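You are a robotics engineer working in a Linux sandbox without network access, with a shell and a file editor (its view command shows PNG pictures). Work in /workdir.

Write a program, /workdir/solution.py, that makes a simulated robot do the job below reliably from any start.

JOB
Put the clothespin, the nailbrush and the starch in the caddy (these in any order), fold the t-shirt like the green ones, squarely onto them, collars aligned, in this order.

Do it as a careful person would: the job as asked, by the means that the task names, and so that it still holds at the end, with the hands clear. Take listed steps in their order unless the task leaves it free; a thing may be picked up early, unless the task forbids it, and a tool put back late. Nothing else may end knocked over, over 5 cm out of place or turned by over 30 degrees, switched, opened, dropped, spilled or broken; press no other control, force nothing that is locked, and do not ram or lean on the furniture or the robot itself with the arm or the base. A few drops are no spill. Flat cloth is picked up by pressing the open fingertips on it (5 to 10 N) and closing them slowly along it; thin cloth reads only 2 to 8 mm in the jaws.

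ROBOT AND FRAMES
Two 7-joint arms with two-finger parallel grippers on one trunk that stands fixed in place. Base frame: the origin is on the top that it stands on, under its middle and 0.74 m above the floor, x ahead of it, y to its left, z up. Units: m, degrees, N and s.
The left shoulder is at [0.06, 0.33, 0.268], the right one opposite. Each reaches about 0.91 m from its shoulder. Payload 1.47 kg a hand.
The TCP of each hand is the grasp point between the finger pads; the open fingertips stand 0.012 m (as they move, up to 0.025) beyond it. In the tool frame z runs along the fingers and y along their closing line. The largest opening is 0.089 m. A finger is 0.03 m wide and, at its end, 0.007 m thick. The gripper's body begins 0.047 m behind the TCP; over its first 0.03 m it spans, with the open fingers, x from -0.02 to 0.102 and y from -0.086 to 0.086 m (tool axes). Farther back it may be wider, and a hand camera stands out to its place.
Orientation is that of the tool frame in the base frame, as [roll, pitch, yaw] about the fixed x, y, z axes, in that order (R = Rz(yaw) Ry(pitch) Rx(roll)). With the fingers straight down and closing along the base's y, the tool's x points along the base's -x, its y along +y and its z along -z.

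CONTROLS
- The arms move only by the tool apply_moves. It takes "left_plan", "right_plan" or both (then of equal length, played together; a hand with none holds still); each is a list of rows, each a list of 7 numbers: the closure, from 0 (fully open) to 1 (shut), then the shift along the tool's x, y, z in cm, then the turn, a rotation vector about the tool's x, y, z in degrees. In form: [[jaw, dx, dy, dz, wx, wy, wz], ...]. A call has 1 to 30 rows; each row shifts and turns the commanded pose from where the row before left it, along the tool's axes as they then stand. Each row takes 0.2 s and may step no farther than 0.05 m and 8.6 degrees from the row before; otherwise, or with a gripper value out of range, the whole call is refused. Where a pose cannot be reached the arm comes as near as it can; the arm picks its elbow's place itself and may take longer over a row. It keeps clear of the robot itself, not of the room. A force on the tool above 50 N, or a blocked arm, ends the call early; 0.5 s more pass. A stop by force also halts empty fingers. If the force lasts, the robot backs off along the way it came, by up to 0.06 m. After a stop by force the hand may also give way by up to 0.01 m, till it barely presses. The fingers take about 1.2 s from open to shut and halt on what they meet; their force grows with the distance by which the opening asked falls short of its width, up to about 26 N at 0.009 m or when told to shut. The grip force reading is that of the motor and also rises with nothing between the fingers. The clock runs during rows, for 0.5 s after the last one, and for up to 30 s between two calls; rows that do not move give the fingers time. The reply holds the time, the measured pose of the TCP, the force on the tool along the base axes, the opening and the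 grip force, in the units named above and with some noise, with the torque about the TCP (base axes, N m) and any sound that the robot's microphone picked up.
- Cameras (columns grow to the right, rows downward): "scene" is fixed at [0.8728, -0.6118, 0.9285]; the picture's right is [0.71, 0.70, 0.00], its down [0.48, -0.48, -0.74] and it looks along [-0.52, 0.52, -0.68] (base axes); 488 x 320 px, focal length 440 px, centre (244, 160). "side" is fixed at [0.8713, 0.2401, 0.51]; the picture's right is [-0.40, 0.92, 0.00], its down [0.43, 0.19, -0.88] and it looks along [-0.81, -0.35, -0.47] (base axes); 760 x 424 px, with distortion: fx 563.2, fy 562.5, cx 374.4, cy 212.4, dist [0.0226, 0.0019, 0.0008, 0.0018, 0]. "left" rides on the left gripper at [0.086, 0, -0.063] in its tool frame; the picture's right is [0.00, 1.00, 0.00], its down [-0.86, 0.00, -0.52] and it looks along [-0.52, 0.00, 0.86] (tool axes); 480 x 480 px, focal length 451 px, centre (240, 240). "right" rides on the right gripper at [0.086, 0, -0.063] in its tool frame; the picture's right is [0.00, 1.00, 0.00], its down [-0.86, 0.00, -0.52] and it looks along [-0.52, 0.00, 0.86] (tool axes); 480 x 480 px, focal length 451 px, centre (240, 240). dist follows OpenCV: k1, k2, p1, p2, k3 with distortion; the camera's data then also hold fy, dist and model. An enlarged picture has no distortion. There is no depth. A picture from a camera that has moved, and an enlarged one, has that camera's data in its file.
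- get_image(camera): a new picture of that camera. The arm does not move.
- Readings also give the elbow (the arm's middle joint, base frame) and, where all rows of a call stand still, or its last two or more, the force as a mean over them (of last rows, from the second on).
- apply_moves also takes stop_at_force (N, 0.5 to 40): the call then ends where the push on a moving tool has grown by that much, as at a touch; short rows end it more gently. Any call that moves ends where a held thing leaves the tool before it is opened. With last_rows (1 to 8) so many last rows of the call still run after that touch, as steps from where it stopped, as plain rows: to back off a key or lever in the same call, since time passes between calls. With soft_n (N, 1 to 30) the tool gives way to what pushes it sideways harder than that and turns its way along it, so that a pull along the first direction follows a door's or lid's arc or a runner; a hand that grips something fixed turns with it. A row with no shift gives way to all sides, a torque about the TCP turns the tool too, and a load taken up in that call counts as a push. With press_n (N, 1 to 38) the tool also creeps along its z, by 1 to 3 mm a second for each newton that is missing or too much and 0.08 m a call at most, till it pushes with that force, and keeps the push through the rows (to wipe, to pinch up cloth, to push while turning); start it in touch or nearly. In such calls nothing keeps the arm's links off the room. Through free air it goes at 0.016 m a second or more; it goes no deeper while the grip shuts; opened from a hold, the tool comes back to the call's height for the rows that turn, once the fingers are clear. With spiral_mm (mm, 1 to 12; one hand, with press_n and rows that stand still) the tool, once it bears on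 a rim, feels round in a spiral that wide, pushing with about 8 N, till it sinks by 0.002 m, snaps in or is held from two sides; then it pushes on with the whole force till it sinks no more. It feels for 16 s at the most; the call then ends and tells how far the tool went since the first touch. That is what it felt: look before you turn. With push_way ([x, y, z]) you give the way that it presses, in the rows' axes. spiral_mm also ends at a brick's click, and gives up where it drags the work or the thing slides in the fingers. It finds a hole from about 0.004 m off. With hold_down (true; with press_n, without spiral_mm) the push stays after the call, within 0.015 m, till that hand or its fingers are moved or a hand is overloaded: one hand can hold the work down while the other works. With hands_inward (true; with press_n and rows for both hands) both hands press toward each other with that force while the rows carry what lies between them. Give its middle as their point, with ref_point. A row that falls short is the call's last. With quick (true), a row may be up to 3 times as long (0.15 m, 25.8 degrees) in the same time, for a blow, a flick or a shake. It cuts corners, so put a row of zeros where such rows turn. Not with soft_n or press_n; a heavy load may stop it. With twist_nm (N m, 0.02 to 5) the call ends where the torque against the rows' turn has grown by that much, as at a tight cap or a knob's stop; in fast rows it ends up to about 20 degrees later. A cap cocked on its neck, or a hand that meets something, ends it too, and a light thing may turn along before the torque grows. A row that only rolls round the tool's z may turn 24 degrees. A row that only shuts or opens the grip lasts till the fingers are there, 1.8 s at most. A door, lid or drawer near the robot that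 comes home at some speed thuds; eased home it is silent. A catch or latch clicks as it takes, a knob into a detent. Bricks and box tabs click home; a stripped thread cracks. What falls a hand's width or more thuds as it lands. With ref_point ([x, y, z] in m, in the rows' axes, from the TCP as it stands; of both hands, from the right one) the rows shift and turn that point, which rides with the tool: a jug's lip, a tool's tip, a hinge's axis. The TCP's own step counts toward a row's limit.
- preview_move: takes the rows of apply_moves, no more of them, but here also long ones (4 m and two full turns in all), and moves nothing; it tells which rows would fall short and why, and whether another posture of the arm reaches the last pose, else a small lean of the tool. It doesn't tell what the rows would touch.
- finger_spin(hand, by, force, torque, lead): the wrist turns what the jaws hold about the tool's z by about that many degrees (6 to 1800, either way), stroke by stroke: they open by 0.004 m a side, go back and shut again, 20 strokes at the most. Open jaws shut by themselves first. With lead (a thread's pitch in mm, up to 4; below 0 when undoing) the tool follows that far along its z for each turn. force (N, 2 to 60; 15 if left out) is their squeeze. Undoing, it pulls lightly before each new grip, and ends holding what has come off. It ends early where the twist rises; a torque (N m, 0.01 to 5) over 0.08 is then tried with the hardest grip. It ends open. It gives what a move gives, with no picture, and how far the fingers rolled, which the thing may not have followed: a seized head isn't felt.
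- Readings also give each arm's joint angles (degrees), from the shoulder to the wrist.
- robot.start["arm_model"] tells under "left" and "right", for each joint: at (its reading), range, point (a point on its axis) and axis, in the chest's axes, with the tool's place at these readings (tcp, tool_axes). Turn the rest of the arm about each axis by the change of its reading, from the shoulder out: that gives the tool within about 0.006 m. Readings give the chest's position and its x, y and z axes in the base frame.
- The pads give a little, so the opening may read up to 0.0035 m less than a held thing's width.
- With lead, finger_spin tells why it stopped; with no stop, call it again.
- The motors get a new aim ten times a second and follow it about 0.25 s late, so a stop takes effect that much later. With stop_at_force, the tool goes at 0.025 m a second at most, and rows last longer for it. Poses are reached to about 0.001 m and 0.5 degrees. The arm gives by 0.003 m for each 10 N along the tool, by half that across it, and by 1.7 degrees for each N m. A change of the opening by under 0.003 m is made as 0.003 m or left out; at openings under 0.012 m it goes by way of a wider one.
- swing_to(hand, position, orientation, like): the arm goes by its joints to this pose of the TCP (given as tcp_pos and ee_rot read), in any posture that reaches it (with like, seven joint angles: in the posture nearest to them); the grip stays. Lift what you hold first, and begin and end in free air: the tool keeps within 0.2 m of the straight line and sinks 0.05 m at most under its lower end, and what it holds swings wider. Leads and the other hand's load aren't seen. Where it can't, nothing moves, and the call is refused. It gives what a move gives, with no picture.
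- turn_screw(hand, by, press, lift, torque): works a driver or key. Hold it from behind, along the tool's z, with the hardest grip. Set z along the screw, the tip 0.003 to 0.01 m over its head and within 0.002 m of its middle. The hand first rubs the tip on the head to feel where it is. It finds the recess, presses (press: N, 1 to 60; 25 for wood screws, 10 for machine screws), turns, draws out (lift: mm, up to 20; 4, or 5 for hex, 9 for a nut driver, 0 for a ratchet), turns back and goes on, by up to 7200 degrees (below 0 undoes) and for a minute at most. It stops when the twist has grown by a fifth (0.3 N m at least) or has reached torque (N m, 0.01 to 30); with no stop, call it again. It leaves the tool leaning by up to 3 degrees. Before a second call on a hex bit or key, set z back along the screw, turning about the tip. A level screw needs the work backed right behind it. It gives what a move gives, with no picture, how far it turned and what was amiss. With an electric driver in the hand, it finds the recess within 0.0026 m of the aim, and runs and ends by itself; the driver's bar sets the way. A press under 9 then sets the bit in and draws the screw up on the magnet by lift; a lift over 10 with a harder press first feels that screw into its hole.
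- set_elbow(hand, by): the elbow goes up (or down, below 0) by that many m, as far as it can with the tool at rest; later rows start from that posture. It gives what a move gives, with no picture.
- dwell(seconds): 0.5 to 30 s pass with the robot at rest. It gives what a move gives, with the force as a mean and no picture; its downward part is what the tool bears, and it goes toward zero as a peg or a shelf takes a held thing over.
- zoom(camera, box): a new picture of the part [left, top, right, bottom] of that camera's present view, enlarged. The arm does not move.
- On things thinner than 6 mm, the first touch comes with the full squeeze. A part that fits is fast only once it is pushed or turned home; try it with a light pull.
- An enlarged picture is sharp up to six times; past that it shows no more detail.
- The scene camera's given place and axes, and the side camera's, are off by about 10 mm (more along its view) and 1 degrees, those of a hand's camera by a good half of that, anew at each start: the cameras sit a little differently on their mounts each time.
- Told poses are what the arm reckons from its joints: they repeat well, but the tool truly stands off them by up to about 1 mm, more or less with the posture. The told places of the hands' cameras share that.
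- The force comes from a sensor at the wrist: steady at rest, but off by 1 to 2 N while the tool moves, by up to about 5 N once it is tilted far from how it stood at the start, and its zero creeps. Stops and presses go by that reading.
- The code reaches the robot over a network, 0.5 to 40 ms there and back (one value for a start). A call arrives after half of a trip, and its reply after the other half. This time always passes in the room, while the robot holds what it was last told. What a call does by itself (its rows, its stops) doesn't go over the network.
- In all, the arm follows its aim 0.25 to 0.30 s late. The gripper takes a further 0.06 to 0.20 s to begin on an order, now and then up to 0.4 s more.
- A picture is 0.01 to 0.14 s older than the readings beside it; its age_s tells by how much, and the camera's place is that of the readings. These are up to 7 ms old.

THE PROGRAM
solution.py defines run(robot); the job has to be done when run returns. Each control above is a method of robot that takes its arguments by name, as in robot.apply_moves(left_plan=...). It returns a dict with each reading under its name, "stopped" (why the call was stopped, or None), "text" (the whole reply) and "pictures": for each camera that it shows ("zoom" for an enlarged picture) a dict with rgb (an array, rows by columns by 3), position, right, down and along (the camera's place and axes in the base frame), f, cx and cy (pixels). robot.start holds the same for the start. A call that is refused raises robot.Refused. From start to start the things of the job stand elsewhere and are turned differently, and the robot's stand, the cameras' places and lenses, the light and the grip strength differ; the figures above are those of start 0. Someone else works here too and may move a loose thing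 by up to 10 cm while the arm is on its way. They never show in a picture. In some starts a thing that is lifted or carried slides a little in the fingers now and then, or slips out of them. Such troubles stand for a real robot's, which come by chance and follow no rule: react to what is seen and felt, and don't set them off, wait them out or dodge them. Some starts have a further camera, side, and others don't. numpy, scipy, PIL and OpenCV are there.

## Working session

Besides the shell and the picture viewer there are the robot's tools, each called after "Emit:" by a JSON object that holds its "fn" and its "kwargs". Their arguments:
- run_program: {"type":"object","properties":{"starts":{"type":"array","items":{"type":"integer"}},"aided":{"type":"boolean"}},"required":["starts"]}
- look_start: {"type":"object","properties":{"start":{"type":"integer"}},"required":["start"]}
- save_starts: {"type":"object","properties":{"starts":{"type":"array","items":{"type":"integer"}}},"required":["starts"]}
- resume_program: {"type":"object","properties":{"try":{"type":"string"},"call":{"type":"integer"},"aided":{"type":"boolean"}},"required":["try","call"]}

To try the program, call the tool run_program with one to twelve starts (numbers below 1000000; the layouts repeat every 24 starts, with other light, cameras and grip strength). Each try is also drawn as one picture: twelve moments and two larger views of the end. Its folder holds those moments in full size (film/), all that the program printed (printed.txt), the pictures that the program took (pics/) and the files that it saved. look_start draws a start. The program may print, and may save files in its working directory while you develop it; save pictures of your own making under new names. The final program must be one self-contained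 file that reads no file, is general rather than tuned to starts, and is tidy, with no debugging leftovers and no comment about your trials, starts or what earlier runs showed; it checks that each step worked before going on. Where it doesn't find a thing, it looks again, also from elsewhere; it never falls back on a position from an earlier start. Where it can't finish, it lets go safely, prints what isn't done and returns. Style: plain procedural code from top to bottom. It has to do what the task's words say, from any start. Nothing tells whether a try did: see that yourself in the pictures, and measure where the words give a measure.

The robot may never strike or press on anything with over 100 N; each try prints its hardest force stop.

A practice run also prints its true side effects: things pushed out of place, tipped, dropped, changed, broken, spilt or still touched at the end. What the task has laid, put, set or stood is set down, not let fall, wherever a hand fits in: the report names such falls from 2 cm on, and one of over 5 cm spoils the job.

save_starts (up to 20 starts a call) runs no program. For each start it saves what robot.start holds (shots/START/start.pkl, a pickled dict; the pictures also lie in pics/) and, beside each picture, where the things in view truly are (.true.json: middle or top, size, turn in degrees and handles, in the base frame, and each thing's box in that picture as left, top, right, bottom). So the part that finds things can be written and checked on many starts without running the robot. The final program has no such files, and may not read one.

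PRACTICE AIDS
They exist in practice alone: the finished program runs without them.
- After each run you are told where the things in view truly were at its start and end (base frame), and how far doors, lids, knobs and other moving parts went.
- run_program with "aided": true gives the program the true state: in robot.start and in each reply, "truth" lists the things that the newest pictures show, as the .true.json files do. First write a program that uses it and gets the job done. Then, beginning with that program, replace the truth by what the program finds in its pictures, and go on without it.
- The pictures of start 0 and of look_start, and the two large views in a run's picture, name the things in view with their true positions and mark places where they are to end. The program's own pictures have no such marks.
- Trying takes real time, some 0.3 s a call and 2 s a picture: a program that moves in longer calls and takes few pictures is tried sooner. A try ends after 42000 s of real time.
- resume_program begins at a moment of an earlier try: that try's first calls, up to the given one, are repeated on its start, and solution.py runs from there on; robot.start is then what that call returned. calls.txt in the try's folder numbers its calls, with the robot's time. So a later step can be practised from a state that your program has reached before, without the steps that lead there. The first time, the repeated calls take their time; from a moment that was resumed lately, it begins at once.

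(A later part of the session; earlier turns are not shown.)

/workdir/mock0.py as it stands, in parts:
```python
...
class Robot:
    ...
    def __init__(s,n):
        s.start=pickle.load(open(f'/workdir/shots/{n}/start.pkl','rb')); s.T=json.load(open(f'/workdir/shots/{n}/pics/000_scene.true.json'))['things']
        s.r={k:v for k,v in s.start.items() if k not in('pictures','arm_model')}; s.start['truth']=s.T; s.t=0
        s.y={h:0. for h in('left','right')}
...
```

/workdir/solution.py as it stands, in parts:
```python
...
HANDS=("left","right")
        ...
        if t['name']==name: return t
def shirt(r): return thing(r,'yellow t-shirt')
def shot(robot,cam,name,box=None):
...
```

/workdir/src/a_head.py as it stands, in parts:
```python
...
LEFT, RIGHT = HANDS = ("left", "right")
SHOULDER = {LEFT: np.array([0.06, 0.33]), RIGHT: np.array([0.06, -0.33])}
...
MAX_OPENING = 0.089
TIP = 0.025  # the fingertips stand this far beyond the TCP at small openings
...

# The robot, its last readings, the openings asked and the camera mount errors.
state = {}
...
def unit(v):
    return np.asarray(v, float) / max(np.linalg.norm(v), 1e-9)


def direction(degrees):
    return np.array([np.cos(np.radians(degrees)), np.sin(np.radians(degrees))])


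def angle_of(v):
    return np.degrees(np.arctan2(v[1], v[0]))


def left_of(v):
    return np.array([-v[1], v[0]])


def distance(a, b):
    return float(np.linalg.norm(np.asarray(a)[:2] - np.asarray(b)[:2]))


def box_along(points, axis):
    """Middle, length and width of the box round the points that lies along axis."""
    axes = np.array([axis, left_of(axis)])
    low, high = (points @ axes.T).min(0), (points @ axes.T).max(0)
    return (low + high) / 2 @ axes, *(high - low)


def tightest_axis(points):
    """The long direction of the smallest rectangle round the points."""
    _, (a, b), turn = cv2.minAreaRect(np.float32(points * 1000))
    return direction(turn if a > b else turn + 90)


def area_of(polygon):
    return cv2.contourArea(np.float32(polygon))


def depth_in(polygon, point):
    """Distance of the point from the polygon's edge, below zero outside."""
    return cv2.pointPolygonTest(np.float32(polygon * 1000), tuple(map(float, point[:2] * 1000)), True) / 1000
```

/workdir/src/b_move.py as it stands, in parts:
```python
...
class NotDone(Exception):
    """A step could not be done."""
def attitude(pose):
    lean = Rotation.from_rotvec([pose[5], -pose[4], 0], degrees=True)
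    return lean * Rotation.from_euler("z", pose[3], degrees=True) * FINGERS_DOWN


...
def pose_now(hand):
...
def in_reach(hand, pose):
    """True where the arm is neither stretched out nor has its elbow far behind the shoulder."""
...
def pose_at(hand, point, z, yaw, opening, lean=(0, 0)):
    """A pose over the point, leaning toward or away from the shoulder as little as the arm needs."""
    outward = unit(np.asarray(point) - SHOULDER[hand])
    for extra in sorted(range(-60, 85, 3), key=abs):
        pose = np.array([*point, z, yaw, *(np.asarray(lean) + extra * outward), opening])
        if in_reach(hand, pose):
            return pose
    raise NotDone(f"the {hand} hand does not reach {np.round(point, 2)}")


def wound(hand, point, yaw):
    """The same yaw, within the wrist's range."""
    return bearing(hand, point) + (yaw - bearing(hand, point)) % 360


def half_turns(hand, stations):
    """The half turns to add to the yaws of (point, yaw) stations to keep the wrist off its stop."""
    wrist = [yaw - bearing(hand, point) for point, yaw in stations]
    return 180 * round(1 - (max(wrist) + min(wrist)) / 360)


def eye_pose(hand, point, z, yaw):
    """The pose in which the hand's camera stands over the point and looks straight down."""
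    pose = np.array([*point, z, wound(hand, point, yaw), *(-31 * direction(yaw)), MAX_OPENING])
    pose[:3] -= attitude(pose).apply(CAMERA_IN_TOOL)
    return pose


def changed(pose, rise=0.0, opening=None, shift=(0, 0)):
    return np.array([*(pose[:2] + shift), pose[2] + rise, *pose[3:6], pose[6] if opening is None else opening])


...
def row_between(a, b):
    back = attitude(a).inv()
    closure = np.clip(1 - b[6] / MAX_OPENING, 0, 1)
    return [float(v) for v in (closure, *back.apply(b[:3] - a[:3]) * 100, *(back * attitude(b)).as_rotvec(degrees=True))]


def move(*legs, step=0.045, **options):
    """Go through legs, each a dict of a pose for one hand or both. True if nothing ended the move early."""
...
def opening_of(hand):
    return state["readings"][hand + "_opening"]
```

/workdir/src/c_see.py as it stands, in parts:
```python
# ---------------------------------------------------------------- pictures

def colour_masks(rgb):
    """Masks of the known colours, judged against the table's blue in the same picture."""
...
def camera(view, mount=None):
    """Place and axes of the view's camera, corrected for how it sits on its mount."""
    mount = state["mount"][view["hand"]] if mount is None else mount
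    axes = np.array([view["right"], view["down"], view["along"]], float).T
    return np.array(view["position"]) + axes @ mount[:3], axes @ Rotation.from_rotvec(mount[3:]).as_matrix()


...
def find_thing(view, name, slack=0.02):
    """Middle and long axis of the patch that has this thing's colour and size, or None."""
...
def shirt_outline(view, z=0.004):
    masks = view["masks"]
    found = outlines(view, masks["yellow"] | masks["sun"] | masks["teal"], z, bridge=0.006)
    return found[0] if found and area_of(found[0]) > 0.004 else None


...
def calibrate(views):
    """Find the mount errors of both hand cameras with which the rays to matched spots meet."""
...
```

```bash
cd /workdir; python3 - <<'E'
s=open('/workdir/src/b_move.py').read()
s=s.replace('''    """A pose over the point, leaning toward or away from the shoulder as little as the arm needs."""''','''    """The pose with the fingertips at the point and height, leaning no more than the arm needs."""''')
s=s.replace('''        if in_reach(hand, pose):
            return pose''','''        pose[:3] -= attitude(pose).apply([0, 0, TIP])
        if in_reach(hand, pose):
            return pose''')
s+='''def tips_now(hand):
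    pose = pose_now(hand)
    return pose[:3] + attitude(pose).apply([0, 0, TIP])


def parked(hand):
    side = 1 if hand == LEFT else -1
    return pose_at(hand, (0.4, 0.45 * side), 0.22, wound(hand, (0.4, 0.45 * side), 180 - 60 * side), MAX_OPENING)


'''
open('/workdir/src/b_move.py','w').write(s)
E
cat > src/d_items.py <<'E'
# ---------------------------------------------------------------- the three things and the caddy

# Each thing's place in the caddy (along and across it), the side of it that the jaws span,
# and how far from its middle it is taken.
SLOTS = {
    "nailbrush": ((-0.027, -0.026), 0.030, 0.015),
    "clothespin": ((-0.024, 0.028), 0.022, 0.015),
    "starch": ((0.045, 0.0), 0.066, 0.0),
}
LOOKOUTS = [(0.38, -0.15), (0.38, -0.45), (0.42, 0.05)]


def look_from(point):
    move({RIGHT: eye_pose(RIGHT, point, 0.58, 270)}, step=0.12)
    return look(RIGHT)


def search(name, near):
    """Look for a thing from above, first from the lookout nearest to a point."""
    for point in sorted(LOOKOUTS, key=lambda lookout: distance(lookout, near)):
        found = find_thing(look_from(point), name, slack=0.016)
        if found:
            return found
    return None


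def slot_in(caddy, name):
    """The thing's place in the caddy and the hand's yaw there, with the camera away from the shoulder."""
    outward = caddy["axis"] * np.sign(caddy["axis"] @ (caddy["middle"] - SHOULDER[RIGHT]))
    along, across = SLOTS[name][0]
    point = caddy["middle"] + along * outward + across * left_of(outward)
    return point, wound(RIGHT, point, angle_of(-outward))


def grip_pose(name, middle, yaw, z, opening, tilt):
    point = middle - SLOTS[name][2] * direction(yaw)
    return pose_at(RIGHT, point, z + 0.015 * np.sin(np.radians(tilt)), yaw, opening, tilt * direction(yaw))


def holds(name):
    return opening_of(RIGHT) > SLOTS[name][1] - 0.012


def pick(name, thing, tilt):
    """Take the thing, looking at it again on the way down. True if it is in the hand."""
    span = SLOTS[name][1]
    wide = span + 0.02
    for z in (0.16, 0.06, 0.06, 0.06):
        yaw = angle_of(thing["axis"]) + (90 if name == "starch" else 0)
        yaw += half_turns(RIGHT, [(thing["middle"], yaw)])
        aim = thing["middle"]
        move({RIGHT: pose_at(RIGHT, aim, z, yaw, wide)}, step=0.12)
        thing = find_thing(look(RIGHT), name, slack=0.028)
        if thing is None:
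            return False
        if z < 0.1 and distance(thing["middle"], aim) < 0.006:
            break
    yaw += (angle_of(thing["axis"]) + (90 if name == "starch" else 0) - yaw + 90) % 180 - 90
    log("pick", name, thing["middle"].round(4), round(angle_of(thing["axis"]), 1), truth(name))  # DEV
    low = grip_pose(name, thing["middle"], yaw, 0.003 if span < 0.05 else 0.0, wide, tilt)
    move({RIGHT: changed(low, 0.035)})
    if move({RIGHT: low}, stop_at_force=8):
        move({RIGHT: changed(low, opening=span - 0.005 if name == "starch" else 0)})
    move({RIGHT: changed(pose_now(RIGHT), 0.1)})
    return state["opening"][RIGHT] < wide and holds(name)


def set_in(name, caddy, tilt):
    """Lower the held thing into the caddy until it stands, and let go. True if it was set down there."""
    point, yaw = slot_in(caddy, name)
    shut = state["opening"][RIGHT]
    floor = 0.004 + (0.003 if SLOTS[name][1] < 0.05 else 0.0)
    for shift in ((0, 0), (0.01, 0), (-0.01, 0), (0, 0.01), (0, -0.01), None):
        aim = caddy["middle"] if shift is None else point + shift[0] * direction(yaw) + shift[1] * direction(yaw + 90)
        low = grip_pose(name, aim, yaw, floor - 0.001, shut, tilt)
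        if tips_now(RIGHT)[2] > 0.08:
            move({RIGHT: changed(low, 0.1)})
        move({RIGHT: changed(low, 0.052)})
        if not holds(name):
            return False
        look(RIGHT)  # DEV
        move({RIGHT: low}, stop_at_force=5)
        if pose_now(RIGHT)[2] < low[2] + 0.013 or shift is None:
            break
        move({RIGHT: changed(pose_now(RIGHT), 0.02)})
    here = changed(pose_now(RIGHT), opening=opening_of(RIGHT) + 0.008)
    move({RIGHT: here}, {RIGHT: here}, {RIGHT: changed(here, 0.1)})
    return True


def fill_caddy():
    caddy = state["caddy"]
    for name in SLOTS:
        for _ in range(4):
            caddy = state["caddy"] = search("caddy", caddy["middle"] + (0.1, 0)) or caddy
            thing = search(name, caddy["middle"] + (0.1, 0))
            tilt = 15 if distance(caddy["middle"], SHOULDER[RIGHT]) < 0.24 else 0
            if thing and pick(name, thing, tilt) and set_in(name, caddy, tilt):
                break
    search("caddy", caddy["middle"])


def survey():
    """Look over the table with both hand cameras, calibrate them, and find the caddy and the pile."""
    move({LEFT: eye_pose(LEFT, (0.38, 0.55), 0.58, 90), RIGHT: eye_pose(RIGHT, (0.38, -0.15), 0.58, 270)}, step=0.12)
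    views = [look(LEFT), look(RIGHT)]
    move({LEFT: eye_pose(LEFT, (0.36, 0.15), 0.6, 90), RIGHT: eye_pose(RIGHT, (0.38, -0.45), 0.58, 270)}, step=0.12)
    views += [look(LEFT), look(RIGHT)]
    heap = max((o for o in (shirt_outline(view, 0.02) for view in views) if o is not None), key=area_of).mean(0)
    spots = {LEFT: np.array([max(heap[0], 0.33), max(heap[1], 0.1)]), RIGHT: np.array([0.38, min(heap[1] - 0.27, -0.18)])}
    for yaws in ((90, 270), (180, 180), (270, 90)):
        move({hand: pose_at(hand, spots[hand] - 0.08 * direction(yaw), 0.26, wound(hand, spots[hand], yaw), MAX_OPENING)
              for hand, yaw in zip(HANDS, yaws)}, step=0.12)
        views += [look(LEFT), look(RIGHT)]
    calibrate(views)
    for name in ("caddy", "pile"):
        found = [f for f in (find_thing(view, name) for view in views[:4]) if f]
        state[name] = min(found, key=lambda f: f["misfit"])
        log(name, state[name]["middle"].round(4), round(angle_of(state[name]["axis"]), 1), state[name]["misfit"])  # DEV
    return views


E
cat > src/dev.py <<'E'
import os, pickle, time, traceback
def log(*a):
    with open('log.txt','a') as f: print(*a,file=f)
def startno(): return int(os.getcwd().split('start')[-1].split('_')[0])
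def truth(name='yellow t-shirt'):
    return state.setdefault('truth',{}).get(name)
def keep_truth(r):
    for t in r.get('truth') or []: state.setdefault('truth',{})[t['name']]=t
def report(r,hs,n):
    t=time.time(); dt=t-state.get('clock',t); state['clock']=t
    log(f"  [{state.get('tag','')}] rows {n} t {r['time_s']} real {dt:.0f}",*[f"{h[0]} {tips_now(h).round(3).tolist()} {pose_now(h)[3:6].round().astype(int).tolist()} F{r[h+'_ft_force']} o{r[h+'_opening']} g{r[h+'_gripper_force']} e{r[h+'_elbow'][0]:.2f}" for h in hs],r['stopped'] or '',*[l[:260] for l in r['text'].split('\n') if 'short' in l or 'sound' in l.lower()])
def save(r,name):
    state['n']=state.get('n',0)+1
    pickle.dump(dict(r,state={k:v for k,v in state['readings'].items() if k not in('pictures','truth','arm_model')},mount=state['mount']),open(f"{state['n']:02d}_{state.get('tag','')}_{name}.pkl",'wb'))
def look(hand):
    r=state['robot'].get_image(camera=hand); keep_truth(r); save(r,hand)
    view=dict(r['pictures'][hand],hand=hand); view['masks']=colour_masks(view['rgb']); return view
def watch(c,half,name=''):
    for cam in ('scene','side'):
        p=state['robot'].start['pictures'].get(cam)
        if p is None: continue
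        d=np.array(c)-p['position']; z=d@p['along']; u=d@p['right']/z*p['f']+p['cx']; v=d@p['down']/z*p['f']+p['cy']; k=half/z*p['f']
        H,W=p['rgb'].shape[:2]; box=[int(max(0,u-k)),int(max(0,v-k)),int(min(W,u+k)),int(min(H,v+k))]
        if box[2]-box[0]>20 and box[3]-box[1]>20:
            try: r=state['robot'].zoom(camera=cam,box=box); keep_truth(r); save(r,name+cam)
            except state['robot'].Refused as e: log('refused',e)
def tag(t): state['tag']=t
E
cat > src/x007.py <<'E'
JAWS = 0.034
V = {}
def pinch(poses, force=6):
    """poses: hand -> pose with the fingertips just over the cloth"""
    if V['press']:
        move(poses)
        plan = [[1 - p[6] / MAX_OPENING, 0, 0, 0, 0, 0, 0] for p in poses.values()][:1] * 2 + [[1, 0, 0, 0, 0, 0, 0]]
        r = state["readings"] = state["robot"].apply_moves(**{h + "_plan": plan for h in poses}, press_n=force)
        state["opening"].update({h: 0 for h in poses}); report(r, list(poses), 3)
    else:
        low = {h: changed(p, -0.0055) for h, p in poses.items()}
        move(poses, low, low, {h: changed(p, opening=0) for h, p in low.items()})
def must(ok):
    if not ok and 'short by' in state['readings']['text']: raise NotDone('short')
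def line_angle(pts): return (angle_of(pts[LEFT] - pts[RIGHT]) + 90) % 360 - 90
def pair(mid, angle, span): return {LEFT: mid + span / 2 * direction(angle), RIGHT: mid - span / 2 * direction(angle)}
def both(pts, z, turns, opening=0, apart=0, lean=(0, 0), angle=None):
    a = line_angle(pts); z = z if isinstance(z, dict) else {LEFT: z, RIGHT: z}
    return {h: pose_at(h, pts[h], z[h], (a if angle is None else angle) + turns[h], opening, np.asarray(lean) + s * apart * direction(a)) for h, s in ((LEFT, -1), (RIGHT, 1))}
def held(): return {h: tips_now(h)[:2] for h in HANDS}
def swing_over(a, za, b, zb, turns, apart=0):
    a0, a1 = line_angle(a), line_angle(b); n = max(1, int(np.ceil(abs(a1 - a0) / 30)))
    m0, m1 = (sum(p.values()) / 2 for p in (a, b)); d0, d1 = (distance(*p.values()) for p in (a, b))
    return [both(pair(m0 + (m1 - m0) * f, a0 + (a1 - a0) * f, d0 + (d1 - d0) * f), za + (zb - za) * f, turns, apart=apart) for f in np.arange(1, n + 1) / n]
def tension():
    r = state['readings']; p = held()
    return (np.array(r['right_ft_force'][:2]) - r['left_ft_force'][:2]) @ unit(p[LEFT] - p[RIGHT]) / 2
def shake(g):
    now = {h: pose_now(h) for h in HANDS}
    move(*[{h: changed(p, shift=g * s) for h, p in now.items()} for s in (0.05, -0.05, 0.05, -0.05, 0, 0, 0)], step=0.14)
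def release(hands, rise=0.1):
    now = {h: changed(pose_now(h), opening=0.028) for h in hands}
    move(now, {h: changed(p, rise) for h, p in now.items()})
def look_over(at=(0.35, 0.13), z=0.62):
    move({RIGHT: parked(RIGHT), LEFT: eye_pose(LEFT, at, z, 90)}, step=0.13)
    view = look(LEFT); t = truth(); log('truth', t and (t['own_corners'], t['neck'], t['lies_open'], t['top_z']))
    return view
def approach(pts, turns, z=0.007, apart=0, opening=JAWS, angle=None):
    a = line_angle(pts); wide = pair(sum(pts.values()) / 2, a, max(distance(*pts.values()), 0.24))
    must(move(both(wide, 0.14, turns, opening, apart, angle=angle), step=0.13))
    pinch(both(pts, z, turns, opening, apart, angle=angle))
def sharpest(outline):
    c = cv2.approxPolyDP(np.float32(outline * 1000), 4, True)[:, 0] / 1000
    best = None
    img = np.zeros((700, 700), 'u1'); o = outline.min(0) - 0.05; cv2.fillPoly(img, [np.int32((outline - o) * 1000)], 1)
    for p in cv2.convexHull(np.float32(c))[:, 0]:
        disc = cv2.circle(np.zeros_like(img), tuple(np.int32((p - o) * 1000).tolist()), 25, 1, -1) & img
        if best is None or disc.sum() < best[0]: best = (disc.sum(), p, np.argwhere(disc).mean(0)[::-1] / 1000 + o)
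    return best[1], unit(best[2] - best[1])
def first_lay(first, outline):
    second = LEFT if first == RIGHT else RIGHT; side = 1 if first == RIGHT else -1
    tip, inward = sharpest(outline); p = tip + 0.016 * inward; yaw = angle_of(inward); yaw += half_turns(first, [(p, yaw)])
    log('first pinch', tip, inward)
    tag('tail'); low = pose_at(first, p, 0.012, yaw, JAWS)
    must(move({first: changed(low, 0.12), second: parked(second)}, step=0.13))
    keep, V['press'] = V['press'], True; pinch({first: low}); V['press'] = keep
    mid = V['mid']; a, b = mid + (0.06, 0.1 * side), mid + (-0.02, -0.17 * side); y = 270 if first == RIGHT else 90
    must(move({first: changed(low, 0.15, 0)}, {first: pose_at(first, a, 0.56, y, 0)}, step=0.1))
    watch([*a, 0.3], 0.35, 'hang')
    eye = eye_pose(second, a + (0, 0.05 * side), 0.42, 90 if second == LEFT else 270)
    must(move({first: pose_at(first, a + (b - a) * 0.3, 0.44, y, 0)}, {first: pose_at(first, b, 0.24, y, 0, (0, 15 * side)), second: eye}))
    o = shirt_outline(look(second)); way = unit(a - b); tip = o[np.argmax(o @ way)]
    near = o[np.linalg.norm(o - tip, axis=1) < 0.03]; inward = unit(near.mean(0) - tip); p = tip + 0.016 * inward
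    log('tail tip', tip, inward, truth()['own_corners'])
    pts = {first: b, second: p}; turns = {LEFT: 0, RIGHT: 180}
    low = pose_at(second, p, 0.009, line_angle(pts) + turns[second], JAWS)
    away = pose_at(first, b - way * max(0, 0.17 - distance(p, b)), 0.24 - max(0, 0.17 - distance(p, b)), y, 0, (0, 25 * side))
    must(move({second: changed(low, 0.08), first: away}, step=0.1))
    keep, V['press'] = V['press'], True; pinch({second: low}); V['press'] = keep
    tag('lay1'); g = direction(167); end = V['end1']; start = end - 0.36 * g; span = 0.28
    must(move({second: changed(low, 0.12, 0, -way * -0.04)}, both(pair(start, 77, span), 0.38, turns, apart=10), step=0.08))
    while span < 0.53 and tension() < 1.0:
        span += 0.035; move(both(pair(start, 77, span), 0.38, turns, apart=10))
    log('span', span, tension())
    if V['shake']: shake(g)
    watch([*start, 0.22], 0.33, 'held'); span -= 0.015
    must(move(*[both(pair(end - back * g, 77, min(span, s)), z, turns, apart=10) for back, z, s in ((0.30, 0.29, 1), (0.16, 0.17, 1), (0.05, 0.07, 0.42), (0, 0.015, 0.4))]))
    release(HANDS)
def side_lay(cuff, hem, centre):
    O, a = V['O'], direction(73); n = -left_of(a)
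    def at(lat, drop): return O + lat * n + drop * a
    pts = {RIGHT: cuff + 0.017 * unit(centre - cuff), LEFT: hem + 0.017 * unit(centre - hem)}
    flat = {RIGHT: at(-0.238, 0.122), LEFT: at(-0.144, 0.41)}; g = left_of(unit(flat[LEFT] - flat[RIGHT]))
    start = {h: p - 0.52 * g for h, p in flat.items()}
    turns = {h: half_turns(h, [(q[h], line_angle(q)) for q in (pts, start, flat) if q is not flat or h == RIGHT]) for h in HANDS}
    approach(pts, turns)
    d = min(distance(*pts.values()), 0.3); up = pair(sum(pts.values()) / 2, line_angle(pts), d)
    must(move(both(up, 0.15, turns), *swing_over(up, 0.15, pair(sum(start.values()) / 2, line_angle(start), 0.28), 0.52, turns), step=0.08))
    log('tension', tension())
    if V['shake']: shake(g)
    else: move(*[both(start, 0.52, turns)] * 3)
    watch([*(sum(start.values()) / 2), 0.27], 0.35, 'held')
    legs = [both({h: p - back * g for h, p in flat.items()}, z, turns) for back, z in ((0.51, 0.49), (0.38, 0.40), (0.19, 0.28), (0.15, 0.22))]
    F = 0.092; ang = line_angle(flat)
    for th in (75, 110, 145, 178):
        c, s = np.cos(np.radians(th)), np.sin(np.radians(th))
        legs.append(both({RIGHT: at(-F - 0.14 * c, 0.122), LEFT: at(-F - 0.046 * c, 0.41)}, {RIGHT: 0.012 + 0.125 * s, LEFT: 0.012 + 0.04 * s}, turns, angle=73))
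    must(move(*legs))
    release(HANDS)
def fold_far(cuff, hem):
    a = direction(angle_of(hem - cuff) - 17.3); n = -left_of(a); O = (hem - 0.156 * n - 0.425 * a + cuff - 0.253 * n - 0.113 * a) / 2
    def at(lat, drop): return O + lat * n + drop * a
    pts = {RIGHT: cuff - 0.015 * n + 0.009 * a, LEFT: hem - 0.012 * n - 0.015 * a}; ang = angle_of(a); turns = {LEFT: 0, RIGHT: 180}
    approach(pts, turns, angle=ang); F = 0.09; legs = []
    for th in (30, 60, 90, 120, 150, 178):
        c, s = np.cos(np.radians(th)), np.sin(np.radians(th))
        legs.append(both({RIGHT: pts[RIGHT] - n * 0.144 * (1 - c), LEFT: pts[LEFT] - n * 0.051 * (1 - c)}, {RIGHT: 0.016 + 0.115 * s, LEFT: 0.013 + 0.04 * s}, turns, angle=ang))
    must(move(*legs)); release(HANDS)
    return a
def strip_of(view, guess, z=0.008):
    o = shirt_outline(view, z); a = tightest_axis(o)
    a = max((a, -a, left_of(a), -left_of(a)), key=lambda v: v @ guess); m, length, width = box_along(o, a)
    log('box', m.round(3), round(angle_of(a), 1), round(length, 3), round(width, 3), 'fill', round(area_of(o) / length / width, 3))
    return o, m, a, length, width
def edge_point(o, p, way):
    while depth_in(o, p) > 0: p = p + 0.001 * way
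    return p
def cross_fold(view, guess):
    o, m, a, length, width = strip_of(view, guess); n = -left_of(a); half = min(width, 0.2) / 2 - 0.022
    pts = {h: edge_point(o, m + s * half * n, -a) + 0.014 * a for h, s in ((LEFT, -1), (RIGHT, 1))}
    ang = angle_of(-n); turns = {LEFT: -180, RIGHT: 0}
    log('cross', pts, ang)
    approach(pts, turns, z=0.011, apart=9, opening=0.04, angle=ang)
    travel = 2 * (0.226 - ((sum(pts.values()) / 2 - m) @ a + length / 2)) - 0.012; R = travel / 2
    legs = [both({h: p + a * R * (1 - np.cos(th)) for h, p in pts.items()}, 0.012 + 0.016 * th / np.pi + 0.82 * R * np.sin(th), turns, apart=12, angle=ang) for th in np.radians((25, 50, 75, 100, 125, 150, 168, 180))]
    must(move(*legs[:4])); watch([*m, 0.1], 0.25, 'mid'); must(move(*legs[4:]))
    release(HANDS); now = {h: pose_now(h) for h in HANDS}
    move({RIGHT: changed(now[RIGHT], 0.03, shift=(0.04, -0.12))}, step=0.1)
    return a
def transfer(view, guess):
    o, m, a, length, width = strip_of(view, guess, 0.015)
    pile = state['pile']; collar = pile['axis'] * -np.sign(pile['axis'][0]); turn = (angle_of(collar) - angle_of(a) + 180) % 360 - 180
    out, L = {'a': (a, length), 'b': (-a, length), 'c': (-left_of(a), width)}[V['edge']]
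    e = edge_point(o, m, out); to = direction(angle_of(out) + turn); e2 = pile['middle'] + to * ((e - m) @ out)
    t = V['tilt']; wide = 0.05; p = e - out * (0.016 if t == 0 else 0.014); p2 = e2 - to * 0.008; s2 = p2 - to * (L + 0.01)
    yaw = angle_of(out) + 90; yaw += half_turns(LEFT, [(p, yaw), (s2, yaw + turn), (p2, yaw + turn)])
    low = pose_at(LEFT, p, 0.02, yaw, wide, -t * out)
    must(move({LEFT: changed(low, 0.08), RIGHT: eye_pose(RIGHT, (0.45, -0.1), 0.4, 270)}, step=0.13))
    V['press'] = True; pinch({LEFT: low}, 8); look(LEFT)
    must(move({LEFT: pose_at(LEFT, p - out * 0.04, 0.09, yaw, 0)}, {LEFT: pose_at(LEFT, p - out * L * 0.8, L + 0.07, yaw, 0)}))
    watch([*m, 0.17], 0.2, 'hang'); look(LEFT)
    top = 0.042
    must(move({LEFT: pose_at(LEFT, s2, top + L + 0.025, yaw + turn, 0)}, *[{LEFT: pose_at(LEFT, s2, top + L + 0.025, yaw + turn, 0)}] * 3))
    watch([*pile['middle'], 0.15], 0.22, 'over')
    must(move(*[{LEFT: pose_at(LEFT, p2 - to * back, top + z, yaw + turn, 0, -to * lean * (V['edge'] != 'a'))} for back, z, lean in
                ((L - 0.015, L - 0.005, 5), (L * 0.6, L * 0.72, 15), (L * 0.25, L * 0.42, 25), (0.012, 0.04, 30), (0, 0.016, 30))], step=0.03))
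    release([LEFT])
    move({LEFT: eye_pose(LEFT, (max(pile['middle'][0], 0.3), pile['middle'][1]), 0.45, 90)}, step=0.13)
    tag('end'); strip_of(look(LEFT), collar, 0.05); log(truth(), pile['middle'], angle_of(collar)); watch([*pile['middle'], 0.04], 0.17)
def scan(robot):
    for hand in HANDS:
      for az in ((0, 45) if hand == RIGHT else (0, 20)):
        for rel in (90, 180):
            for t in (0, 12, 24):
                out = ''
                for r in (0.2, 0.18, 0.165, 0.15, 0.135, 0.12):
                    s = np.array([*(SHOULDER[hand] + r * direction(az)), 0.005, az + rel, *(-t * direction(az)), 0.04]); s[:3] -= attitude(s).apply([0, 0, TIP])
                    a = pose_now(hand); b = changed(s, 0.1, shift=0.08 * direction(az)); mid = (a + b) / 2
                    txt = robot.preview_move(**{hand + '_plan': [row_between(a, mid), row_between(mid, b), row_between(b, s)]})['text']
                    out += f' {r}:' + ('ok' if 'short' not in txt else txt[txt.find('row'):][:70].replace('\n', ' '))
                log('scan', hand, az, rel, t, out)
def run(robot):
    state.update(robot=robot, readings=robot.start, opening={h: MAX_OPENING for h in HANDS}, mount={h: np.zeros(6) for h in HANDS}); keep_truth(robot.start)
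    k = startno() // 24 % 12; lay = startno() % 24
    dx = {12: 0.03, 16: 0.0, 20: 0.05}.get(lay, 0)
    V.update(shake=k // 2 % 2, press=k % 3 != 0, edge='abc'[k // 2 % 3], tilt=25 * (k // 6), O=np.array([0.205 + dx, -0.05]), mid=np.array([0.33 + dx, 0.13]), end1=np.array([0.21 + dx, 0.11]))
    log(k, V)
    try:
        tag('survey'); survey()
        move({LEFT: parked(LEFT)}, step=0.13)
        if k == 0: scan(robot)
        tag('items')
        try: fill_caddy()
        except Exception: log(traceback.format_exc())
        tag('heap'); first_lay(RIGHT if k % 2 == 0 else LEFT, shirt_outline(look_over(), 0.008))
        tag('s1'); view = look_over()
        for i in range(3):
            t = truth(); C = np.array(t['own_corners'])[:, :2]; centre = np.array(t['centre'][:2])
            options = [(3, 0), (2, 1)] if (i or k % 2 == 0) else [(2, 1), (3, 0)]
            ok = [o for o in options if -35 < line_angle({RIGHT: C[o[0]], LEFT: C[o[1]]}) < 200 and distance(C[o[0]], C[o[1]]) > 0.16 and distance(C[o[0]], SHOULDER[RIGHT]) < 0.75]
            if not ok: raise NotDone('no side')
            tag(f'c{i}'); log('side', ok[0]); side_lay(C[ok[0][0]], C[ok[0][1]], centre)
            view = look_over()
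            if ok[0] == (3, 0): break
        C = np.array(truth()['own_corners'])[:, :2]
        tag('foldb'); a = fold_far(C[2], C[1]); view = look_over()
        tag('cross'); a = cross_fold(view, a); view = look_over((0.35, 0.24), 0.5)
        tag('move'); transfer(view, a)
    except Exception:
        log(traceback.format_exc())
E
cat > build.sh <<'E'
#!/bin/bash
# usage: build.sh out part...
out=$1; shift; (cd /workdir/src; cat "$@") > /workdir/$out
E
chmod +x build.sh; ./build.sh solution.py a_head.py b_move.py c_see.py d_items.py dev.py x007.py
cat > mock1.py <<'E'
# kinematic mock with a drawn scene and a capsule model
import pickle,sys,os,numpy as np,cv2,importlib.util,traceback
from scipy.spatial.transform import Rotation as Rot
SH={'left':np.array([0.06,0.33,0.268]),'right':np.array([0.06,-0.33,0.268])}
def caps(h,p,R):
    z=R.apply([0,0,1]); fl=p-0.247*z; f=fl-SH[h]; u=f-(f@z)*z; w=fl-0.076*u/np.linalg.norm(u); d=w-SH[h]; D=np.linalg.norm(d)
    e=np.arcsin(d[2]/D)+np.arccos(np.clip((D*D-0.0346)/(0.595*D),-1,1)); r=d[:2]/np.linalg.norm(d[:2]); el=SH[h]+0.298*np.r_[r*np.cos(e),np.sin(e)]
    cam=p+R.apply([0.08,0,-0.075]); y=R.apply([0,0.03,0])
    return D,el,[('base',SH[h]*[1,1,0],SH[h],0.06),('upper',SH[h],el,0.055),('fore',el,w,0.047),('wrist',w,fl,0.047),('hand',fl-0.03*z,p-0.15*z,0.045),('grip',p-0.08*z+y,p-0.08*z-y,0.035),('cam',cam,cam-0.02*z,0.025),('finger',p-0.04*z,p+0.015*z,0.015)]
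def seg(a,b,c,d):
    t=np.linspace(0,1,12)[:,None]; return np.linalg.norm((a+(b-a)*t)[:,None]-(c+(d-c)*t)[None],axis=2).min()
def gap(A,B):
    return min((seg(a[1],a[2],b[1],b[2])-a[3]-b[3],a[0],b[0]) for a in A for b in B)
MASTC=[('mast',np.array([-0.03,0,0]),np.array([-0.03,0,0.09]),0.065),('pole',np.array([-0.04,0,0.09]),np.array([-0.06,0,0.8]),0.02)]
COL=dict(yellow=(205,170,45),pile=(55,125,65),caddy=(190,60,45),starch=(55,85,170),nailbrush=(170,130,85),clothespin=(225,135,160),sun=(240,90,45))
def rectp(c,yaw,a,b):
    u=np.array([np.cos(np.radians(yaw)),np.sin(np.radians(yaw))]); v=np.array([-u[1],u[0]])
    return np.array([c[:2]+i*a/2*u+j*b/2*v for i,j in((1,1),(1,-1),(-1,-1),(-1,1))])
class Robot:
    class Refused(Exception): pass
    def __init__(s,n):
        s.start=pickle.load(open(f'/workdir/shots/{n%24 if n%24<20 else 0}/start.pkl','rb')); s.L=pickle.load(open('/workdir/layouts.pkl','rb'))[n%24]
        s.r={k:v for k,v in s.start.items() if k not in('pictures','arm_model')}; s.t=0; s.T=[]; s.note=''; s.hook=lambda r:None
        g=lambda k,d:s.L.get(k,d); c=g('caddy',dict(centre=[.285,-.185],yaw=90)); p=g('folded green t-shirt',dict(centre=[.39,.6],yaw=75))
        s.scene={'caddy':(rectp(np.array(c['centre']),c['yaw'],.135,.15),.042),'pile':(rectp(np.array(p['centre']),p['yaw'],.189,.225),.036)}
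        for k in('starch','nailbrush','clothespin'): t=s.L[k]; s.scene[k]=(rectp(np.array(t['centre']),t['yaw'],*t['size'][:2]),t['size'][2]/2)
        s.scene['yellow']=(np.array(s.L['yellow t-shirt']['centre'][:2])+np.array([[.05,-.105],[.09,0],[.06,.08],[-.02,.1],[-.09,.08],[-.04,-.07]]),.01)
        s.edge=0.5; s.warned=set()
    def warn(s,*a):
        k=(s.m.state.get('tag'),)+a[:-1]
        if k not in s.warned: s.warned.add(k); print('  WARN',*k,a[-1])
    def apply_moves(s,**kw):
        hs=[h for h in SH if h+'_plan' in kw]; n=len(kw[hs[0]+'_plan']); assert 1<=n<=30 and all(len(kw[h+'_plan'])==n for h in hs); f=3 if kw.get('quick') else 1
        P={h:(np.array(s.r[h+'_tcp_pos']),Rot.from_euler('xyz',s.r[h+'_ee_rot'],degrees=True)) for h in SH}; worst=(1,)
        for i in range(n):
            for h in hs:
                r=kw[h+'_plan'][i]; p,R=P[h]; q=s.r[h+'_joint angles']=list(s.r[h+'_joint angles'])
                assert 0<=r[0]<=1 and np.linalg.norm(r[1:4])<=5*f and np.linalg.norm(r[4:])<=8.6*f,r
                def azyaw(p,R):
                    z=R.apply([0,0,1]); l=Rot.align_vectors([z],[[0,0,-1]])[0]; x=(l.inv()*R).apply([-1,0,0]); w=p-0.247*z*0
                    return np.degrees(np.arctan2(x[1],x[0])-np.arctan2(w[1]-SH[h][1],w[0]-0.06))
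                a=azyaw(p,R); p=p+R.apply(r[1:4])/100; R=R*Rot.from_rotvec(r[4:],degrees=True); P[h]=p,R
                q[6]+=((azyaw(p,R)-a+180)%360-180)*(1 if h=='left' else -1)
                if abs(q[6])>168: s.warn('J7',h,(round(q[6]),p.round(2)))
                s.r[h+'_opening']=max(0.089*(1-r[0]),0.02 if s.m.state.get('tag')=='items' else 0.004)
            C={h:caps(h,*P[h]) for h in SH}
            for h in hs:
                if C[h][0]>0.632 or C[h][0]<0.115: s.warn('D',h,(round(C[h][0],3),P[h][0].round(2)))
                if C[h][1][0]<(-0.12 if h=='left' else -0.08): s.warn('elbow',h,(C[h][1].round(2),P[h][0].round(2)))
                g=min(gap(C[h][2][3:],MASTC),gap(C[h][2][4:],C[h][2][:1]))
                if g[0]<0.015: s.warn('near',h,g[1],g[2],(round(g[0],3),P[h][0].round(2)))
            worst=min(worst,gap(C['left'][2],C['right'][2])+(P['left'][0].round(2).tolist(),P['right'][0].round(2).tolist()))
        if worst[0]<0.03: s.warn('arms',worst[1],worst[2],(round(worst[0],3),worst[3:]))
        for h in hs: s.r[h+'_tcp_pos']=P[h][0].tolist(); s.r[h+'_ee_rot']=P[h][1].as_euler('xyz',degrees=True).tolist()
        d=P['left'][0]-P['right'][0]; F=max(0,np.linalg.norm(d)-0.34)*60*d/np.linalg.norm(d); s.r['left_ft_force']=(-F).round(1).tolist(); s.r['right_ft_force']=F.round(1).tolist()
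        s.t+=0.5+0.2*n; s.r['time_s']=round(s.t,1); s.r['stopped']=None; s.r['text']=''
        return dict(s.r,pictures={})
    def get_image(s,camera):
        s.hook(s); h=camera; R=Rot.from_euler('xyz',s.r[h+'_ee_rot'],degrees=True); c=s.r[h+'_tcp_pos']+R.apply([0.086,0,-0.063]); k=np.radians(31)
        A=R.apply([[0,1,0],[-np.cos(k),0,-np.sin(k)],[-np.sin(k),0,np.cos(k)]]); im=np.zeros((480,480,3),'u1'); im[:]=(160,85,75)
        v,u=np.mgrid[:480,:480]; d=np.dstack([(u-239.5)/451,(v-239.5)/451,0*u+1])@A; xy=c[:2]+d[...,:2]*c[2]/np.maximum(-d[...,2:],1e-3)
        im[(xy[...,0]<s.edge)&(xy[...,0]>s.edge-.7)&(xy[...,1]>-.6)&(xy[...,1]<.8)]=(122,144,160)
        for k,(poly,z) in s.scene.items():
            d=(np.c_[poly,np.full(len(poly),z)]-c)@A.T
            if d[:,2].min()>0.01: cv2.fillPoly(im,[np.int32((d[:,:2]/d[:,2:]*451+239.5)*16)],COL[k.rstrip('0123456789')],cv2.LINE_AA,4)
        return dict(pictures={h:dict(rgb=im,position=c,right=A[0],down=A[1],along=A[2],f=451.,cx=240.,cy=240.)},truth=s.T)
    def zoom(s,camera,box): return dict(pictures={},truth=s.T)
    def preview_move(s,**kw): return dict(text='fine')
    def dwell(s,seconds): s.t+=seconds; return dict(s.r,pictures={},truth=s.T)
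def load(k,path='/workdir/solution.py'):
    d=f'/tmp/m_start{k}'; os.system(f'rm -rf {d}'); os.makedirs(d); os.chdir(d)
    sp=importlib.util.spec_from_file_location('sol',path); m=importlib.util.module_from_spec(sp); sp.loader.exec_module(m)
    r=Robot(k); r.m=m; return m,r
E
cat > /tmp/m7.py <<'E'
import sys; sys.path.insert(0,'/workdir')
from mock1 import *
T=np.array([(.053,0),(.253,.113),(.2,.197),(.161,.185),(.156,.425),(-.156,.425),(-.161,.185),(-.2,.197),(-.253,.113),(-.053,0)])
def hook(s):
    m=s.m; tag=m.state['tag']; O=m.V['O']; a=m.direction(73); n=-m.left_of(a); k=m.startno()//24%12
    def put(P,corners):
        s.scene['yellow']=(P,0.005); s.T=[dict(name='yellow t-shirt',centre=[*P.mean(0),0],own_corners=np.c_[corners,np.zeros(4)].round(3).tolist(),neck=[0,0,0],lies_open=0,top_z=0)]
    F=lambda q:O+np.array(q)@np.array([n,a])
    if tag in('survey',): put(s.scene['yellow'][0],np.zeros((4,2)))
    if tag=='tail':
        sd=1 if k%2==0 else -1; b=m.V['mid']+(-0.02,-0.17*sd); put(b+np.array([(-.04,0),(.04,0),(.09,.14*sd),(.05,.19*sd),(0,.14*sd)]),np.zeros((4,2)))
    if tag=='s1':
        e=m.V['end1']; g=m.direction(167); l=m.direction(77); P=np.array([e-.3*g-.156*l,e-.3*g+.156*l,e+.18*l,e-.18*l]); put(P,P if k%2==0 else P[[1,0,3,2]])
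    if tag[0]=='c' and tag!='cross':
        C=F([(-.03,.425),(.156,.425),(.253,.113),(.06,.113)]); put(F(np.maximum(T,[-.092,-1])),C if (k%2==0 or tag=='c1') else C[[1,0,3,2]])
    if tag=='foldb': put(F([(.053,0),(.094,.024),(.094,.425),(-.094,.425),(-.094,.024),(-.053,0)]),np.zeros((4,2)))
    if tag=='cross': put(F([(.094,.22),(.094,.44),(-.094,.44),(-.094,.22)]),np.zeros((4,2)))
    if tag=='end': put(s.scene['pile'][0],np.zeros((4,2)))
for k in map(int,sys.argv[1:]):
    m,r=load(k); r.hook=hook; m.calibrate=lambda v:0; print(k); m.run(r); print('  t',round(r.t)); os.system("grep -A12 Traceback log.txt")
E
python3 /tmp/m7.py 12 40 68 84
```

```text
12
  WARN survey arms cam cam (np.float64(0.0), ([0.33, 0.02, 0.28], [0.38, -0.13, 0.28]))
  WARN items elbow right (array([-0.09, -0.37,  0.52]), array([ 0.23, -0.26,  0.13]))
  WARN s1 elbow right (array([-0.08, -0.44,  0.51]), array([ 0.25, -0.16,  0.17]))
  WARN c0 elbow right (array([-0.08, -0.34,  0.53]), array([ 0.34, -0.32,  0.22]))
  WARN cross J7 left (-171, array([0.26, 0.25, 0.19]))
  WARN cross elbow left (array([-0.13,  0.27,  0.48]), array([0.29, 0.37, 0.15]))
  t 129
40
  WARN survey arms cam cam (np.float64(0.007), ([0.33, 0.09, 0.28], [0.38, -0.1, 0.29]))
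  WARN items elbow right (array([-0.1 , -0.42,  0.5 ]), array([ 0.18, -0.21,  0.13]))
  WARN lay1 elbow left (array([-0.12,  0.34,  0.51]), array([0.25, 0.28, 0.11]))
  WARN s1 elbow left (array([-0.13,  0.32,  0.5 ]), array([0.27, 0.25, 0.24]))
  WARN s1 elbow right (array([-0.09, -0.46,  0.49]), array([ 0.23, -0.16,  0.17]))
  WARN c0 elbow right (array([-0.09, -0.34,  0.52]), array([ 0.33, -0.32,  0.22]))
  WARN c0 elbow left (array([-0.12,  0.31,  0.5 ]), array([0.28, 0.36, 0.14]))
  WARN c1 elbow left (array([-0.12,  0.31,  0.5 ]), array([0.28, 0.36, 0.14]))
  WARN cross near left cam mast (np.float64(0.009), array([0.12, 0.  , 0.1 ]))
  WARN cross arms hand fore (np.float64(0.01), ([0.22, 0.21, 0.2], [0.35, 0.17, 0.2]))
  WARN cross J7 left (-169, array([0.23, 0.25, 0.19]))
  WARN cross arms hand wrist (np.float64(0.014), ([0.23, 0.25, 0.19], [0.37, 0.21, 0.19]))
  WARN cross elbow left (array([-0.12,  0.27,  0.49]), array([0.26, 0.37, 0.12]))
  t 151
68
  WARN survey arms cam cam (np.float64(-0.02), ([0.4, 0.08, 0.28], [0.38, -0.1, 0.29]))
  WARN items elbow right (array([-0.09, -0.39,  0.52]), array([ 0.29, -0.21,  0.18]))
  WARN lay1 D left (np.float64(0.651), array([0.7 , 0.19, 0.4 ]))
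  WARN s1 elbow right (array([-0.1 , -0.36,  0.52]), array([ 0.31, -0.25,  0.19]))
  WARN c0 elbow right (array([-0.08, -0.37,  0.52]), array([ 0.32, -0.25,  0.2 ]))
  WARN c0 D left (np.float64(0.639), array([0.68, 0.05, 0.54]))
  WARN cross J7 left (-175, array([0.29, 0.29, 0.18]))
  WARN cross elbow left (array([-0.12,  0.27,  0.5 ]), array([0.3 , 0.37, 0.12]))
  t 134
84
  WARN survey arms cam cam (np.float64(0.0), ([0.33, 0.02, 0.28], [0.38, -0.13, 0.28]))
  WARN items elbow right (array([-0.09, -0.37,  0.52]), array([ 0.23, -0.26,  0.13]))
  WARN lay1 D left (np.float64(0.649), array([0.68, 0.19, 0.4 ]))
  WARN s1 elbow right (array([-0.08, -0.44,  0.51]), array([ 0.25, -0.16,  0.17]))
  WARN c0 elbow right (array([-0.08, -0.34,  0.53]), array([ 0.34, -0.32,  0.22]))
  WARN c0 D left (np.float64(0.641), array([0.66, 0.05, 0.54]))
  WARN c1 D left (np.float64(0.641), array([0.66, 0.05, 0.54]))
  WARN cross J7 left (-171, array([0.26, 0.25, 0.19]))
  WARN cross elbow left (array([-0.13,  0.27,  0.48]), array([0.29, 0.37, 0.15]))
  t 150
```

```bash
cd /workdir && ls && wc -l src/*
```

```text
build.sh
cal.py
kin.py
layouts.pkl
layouts.py
lib0.py
lib1.py
lib2.py
mock0.py
mock1.py
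mont.py
pics
rect.py
runs
shots
solution.py
src
start0
tab.py
view
   73 src/a_head.py
  125 src/b_move.py
  146 src/c_see.py
  122 src/d_items.py
   27 src/dev.py
  190 src/x007.py
  683 total
```

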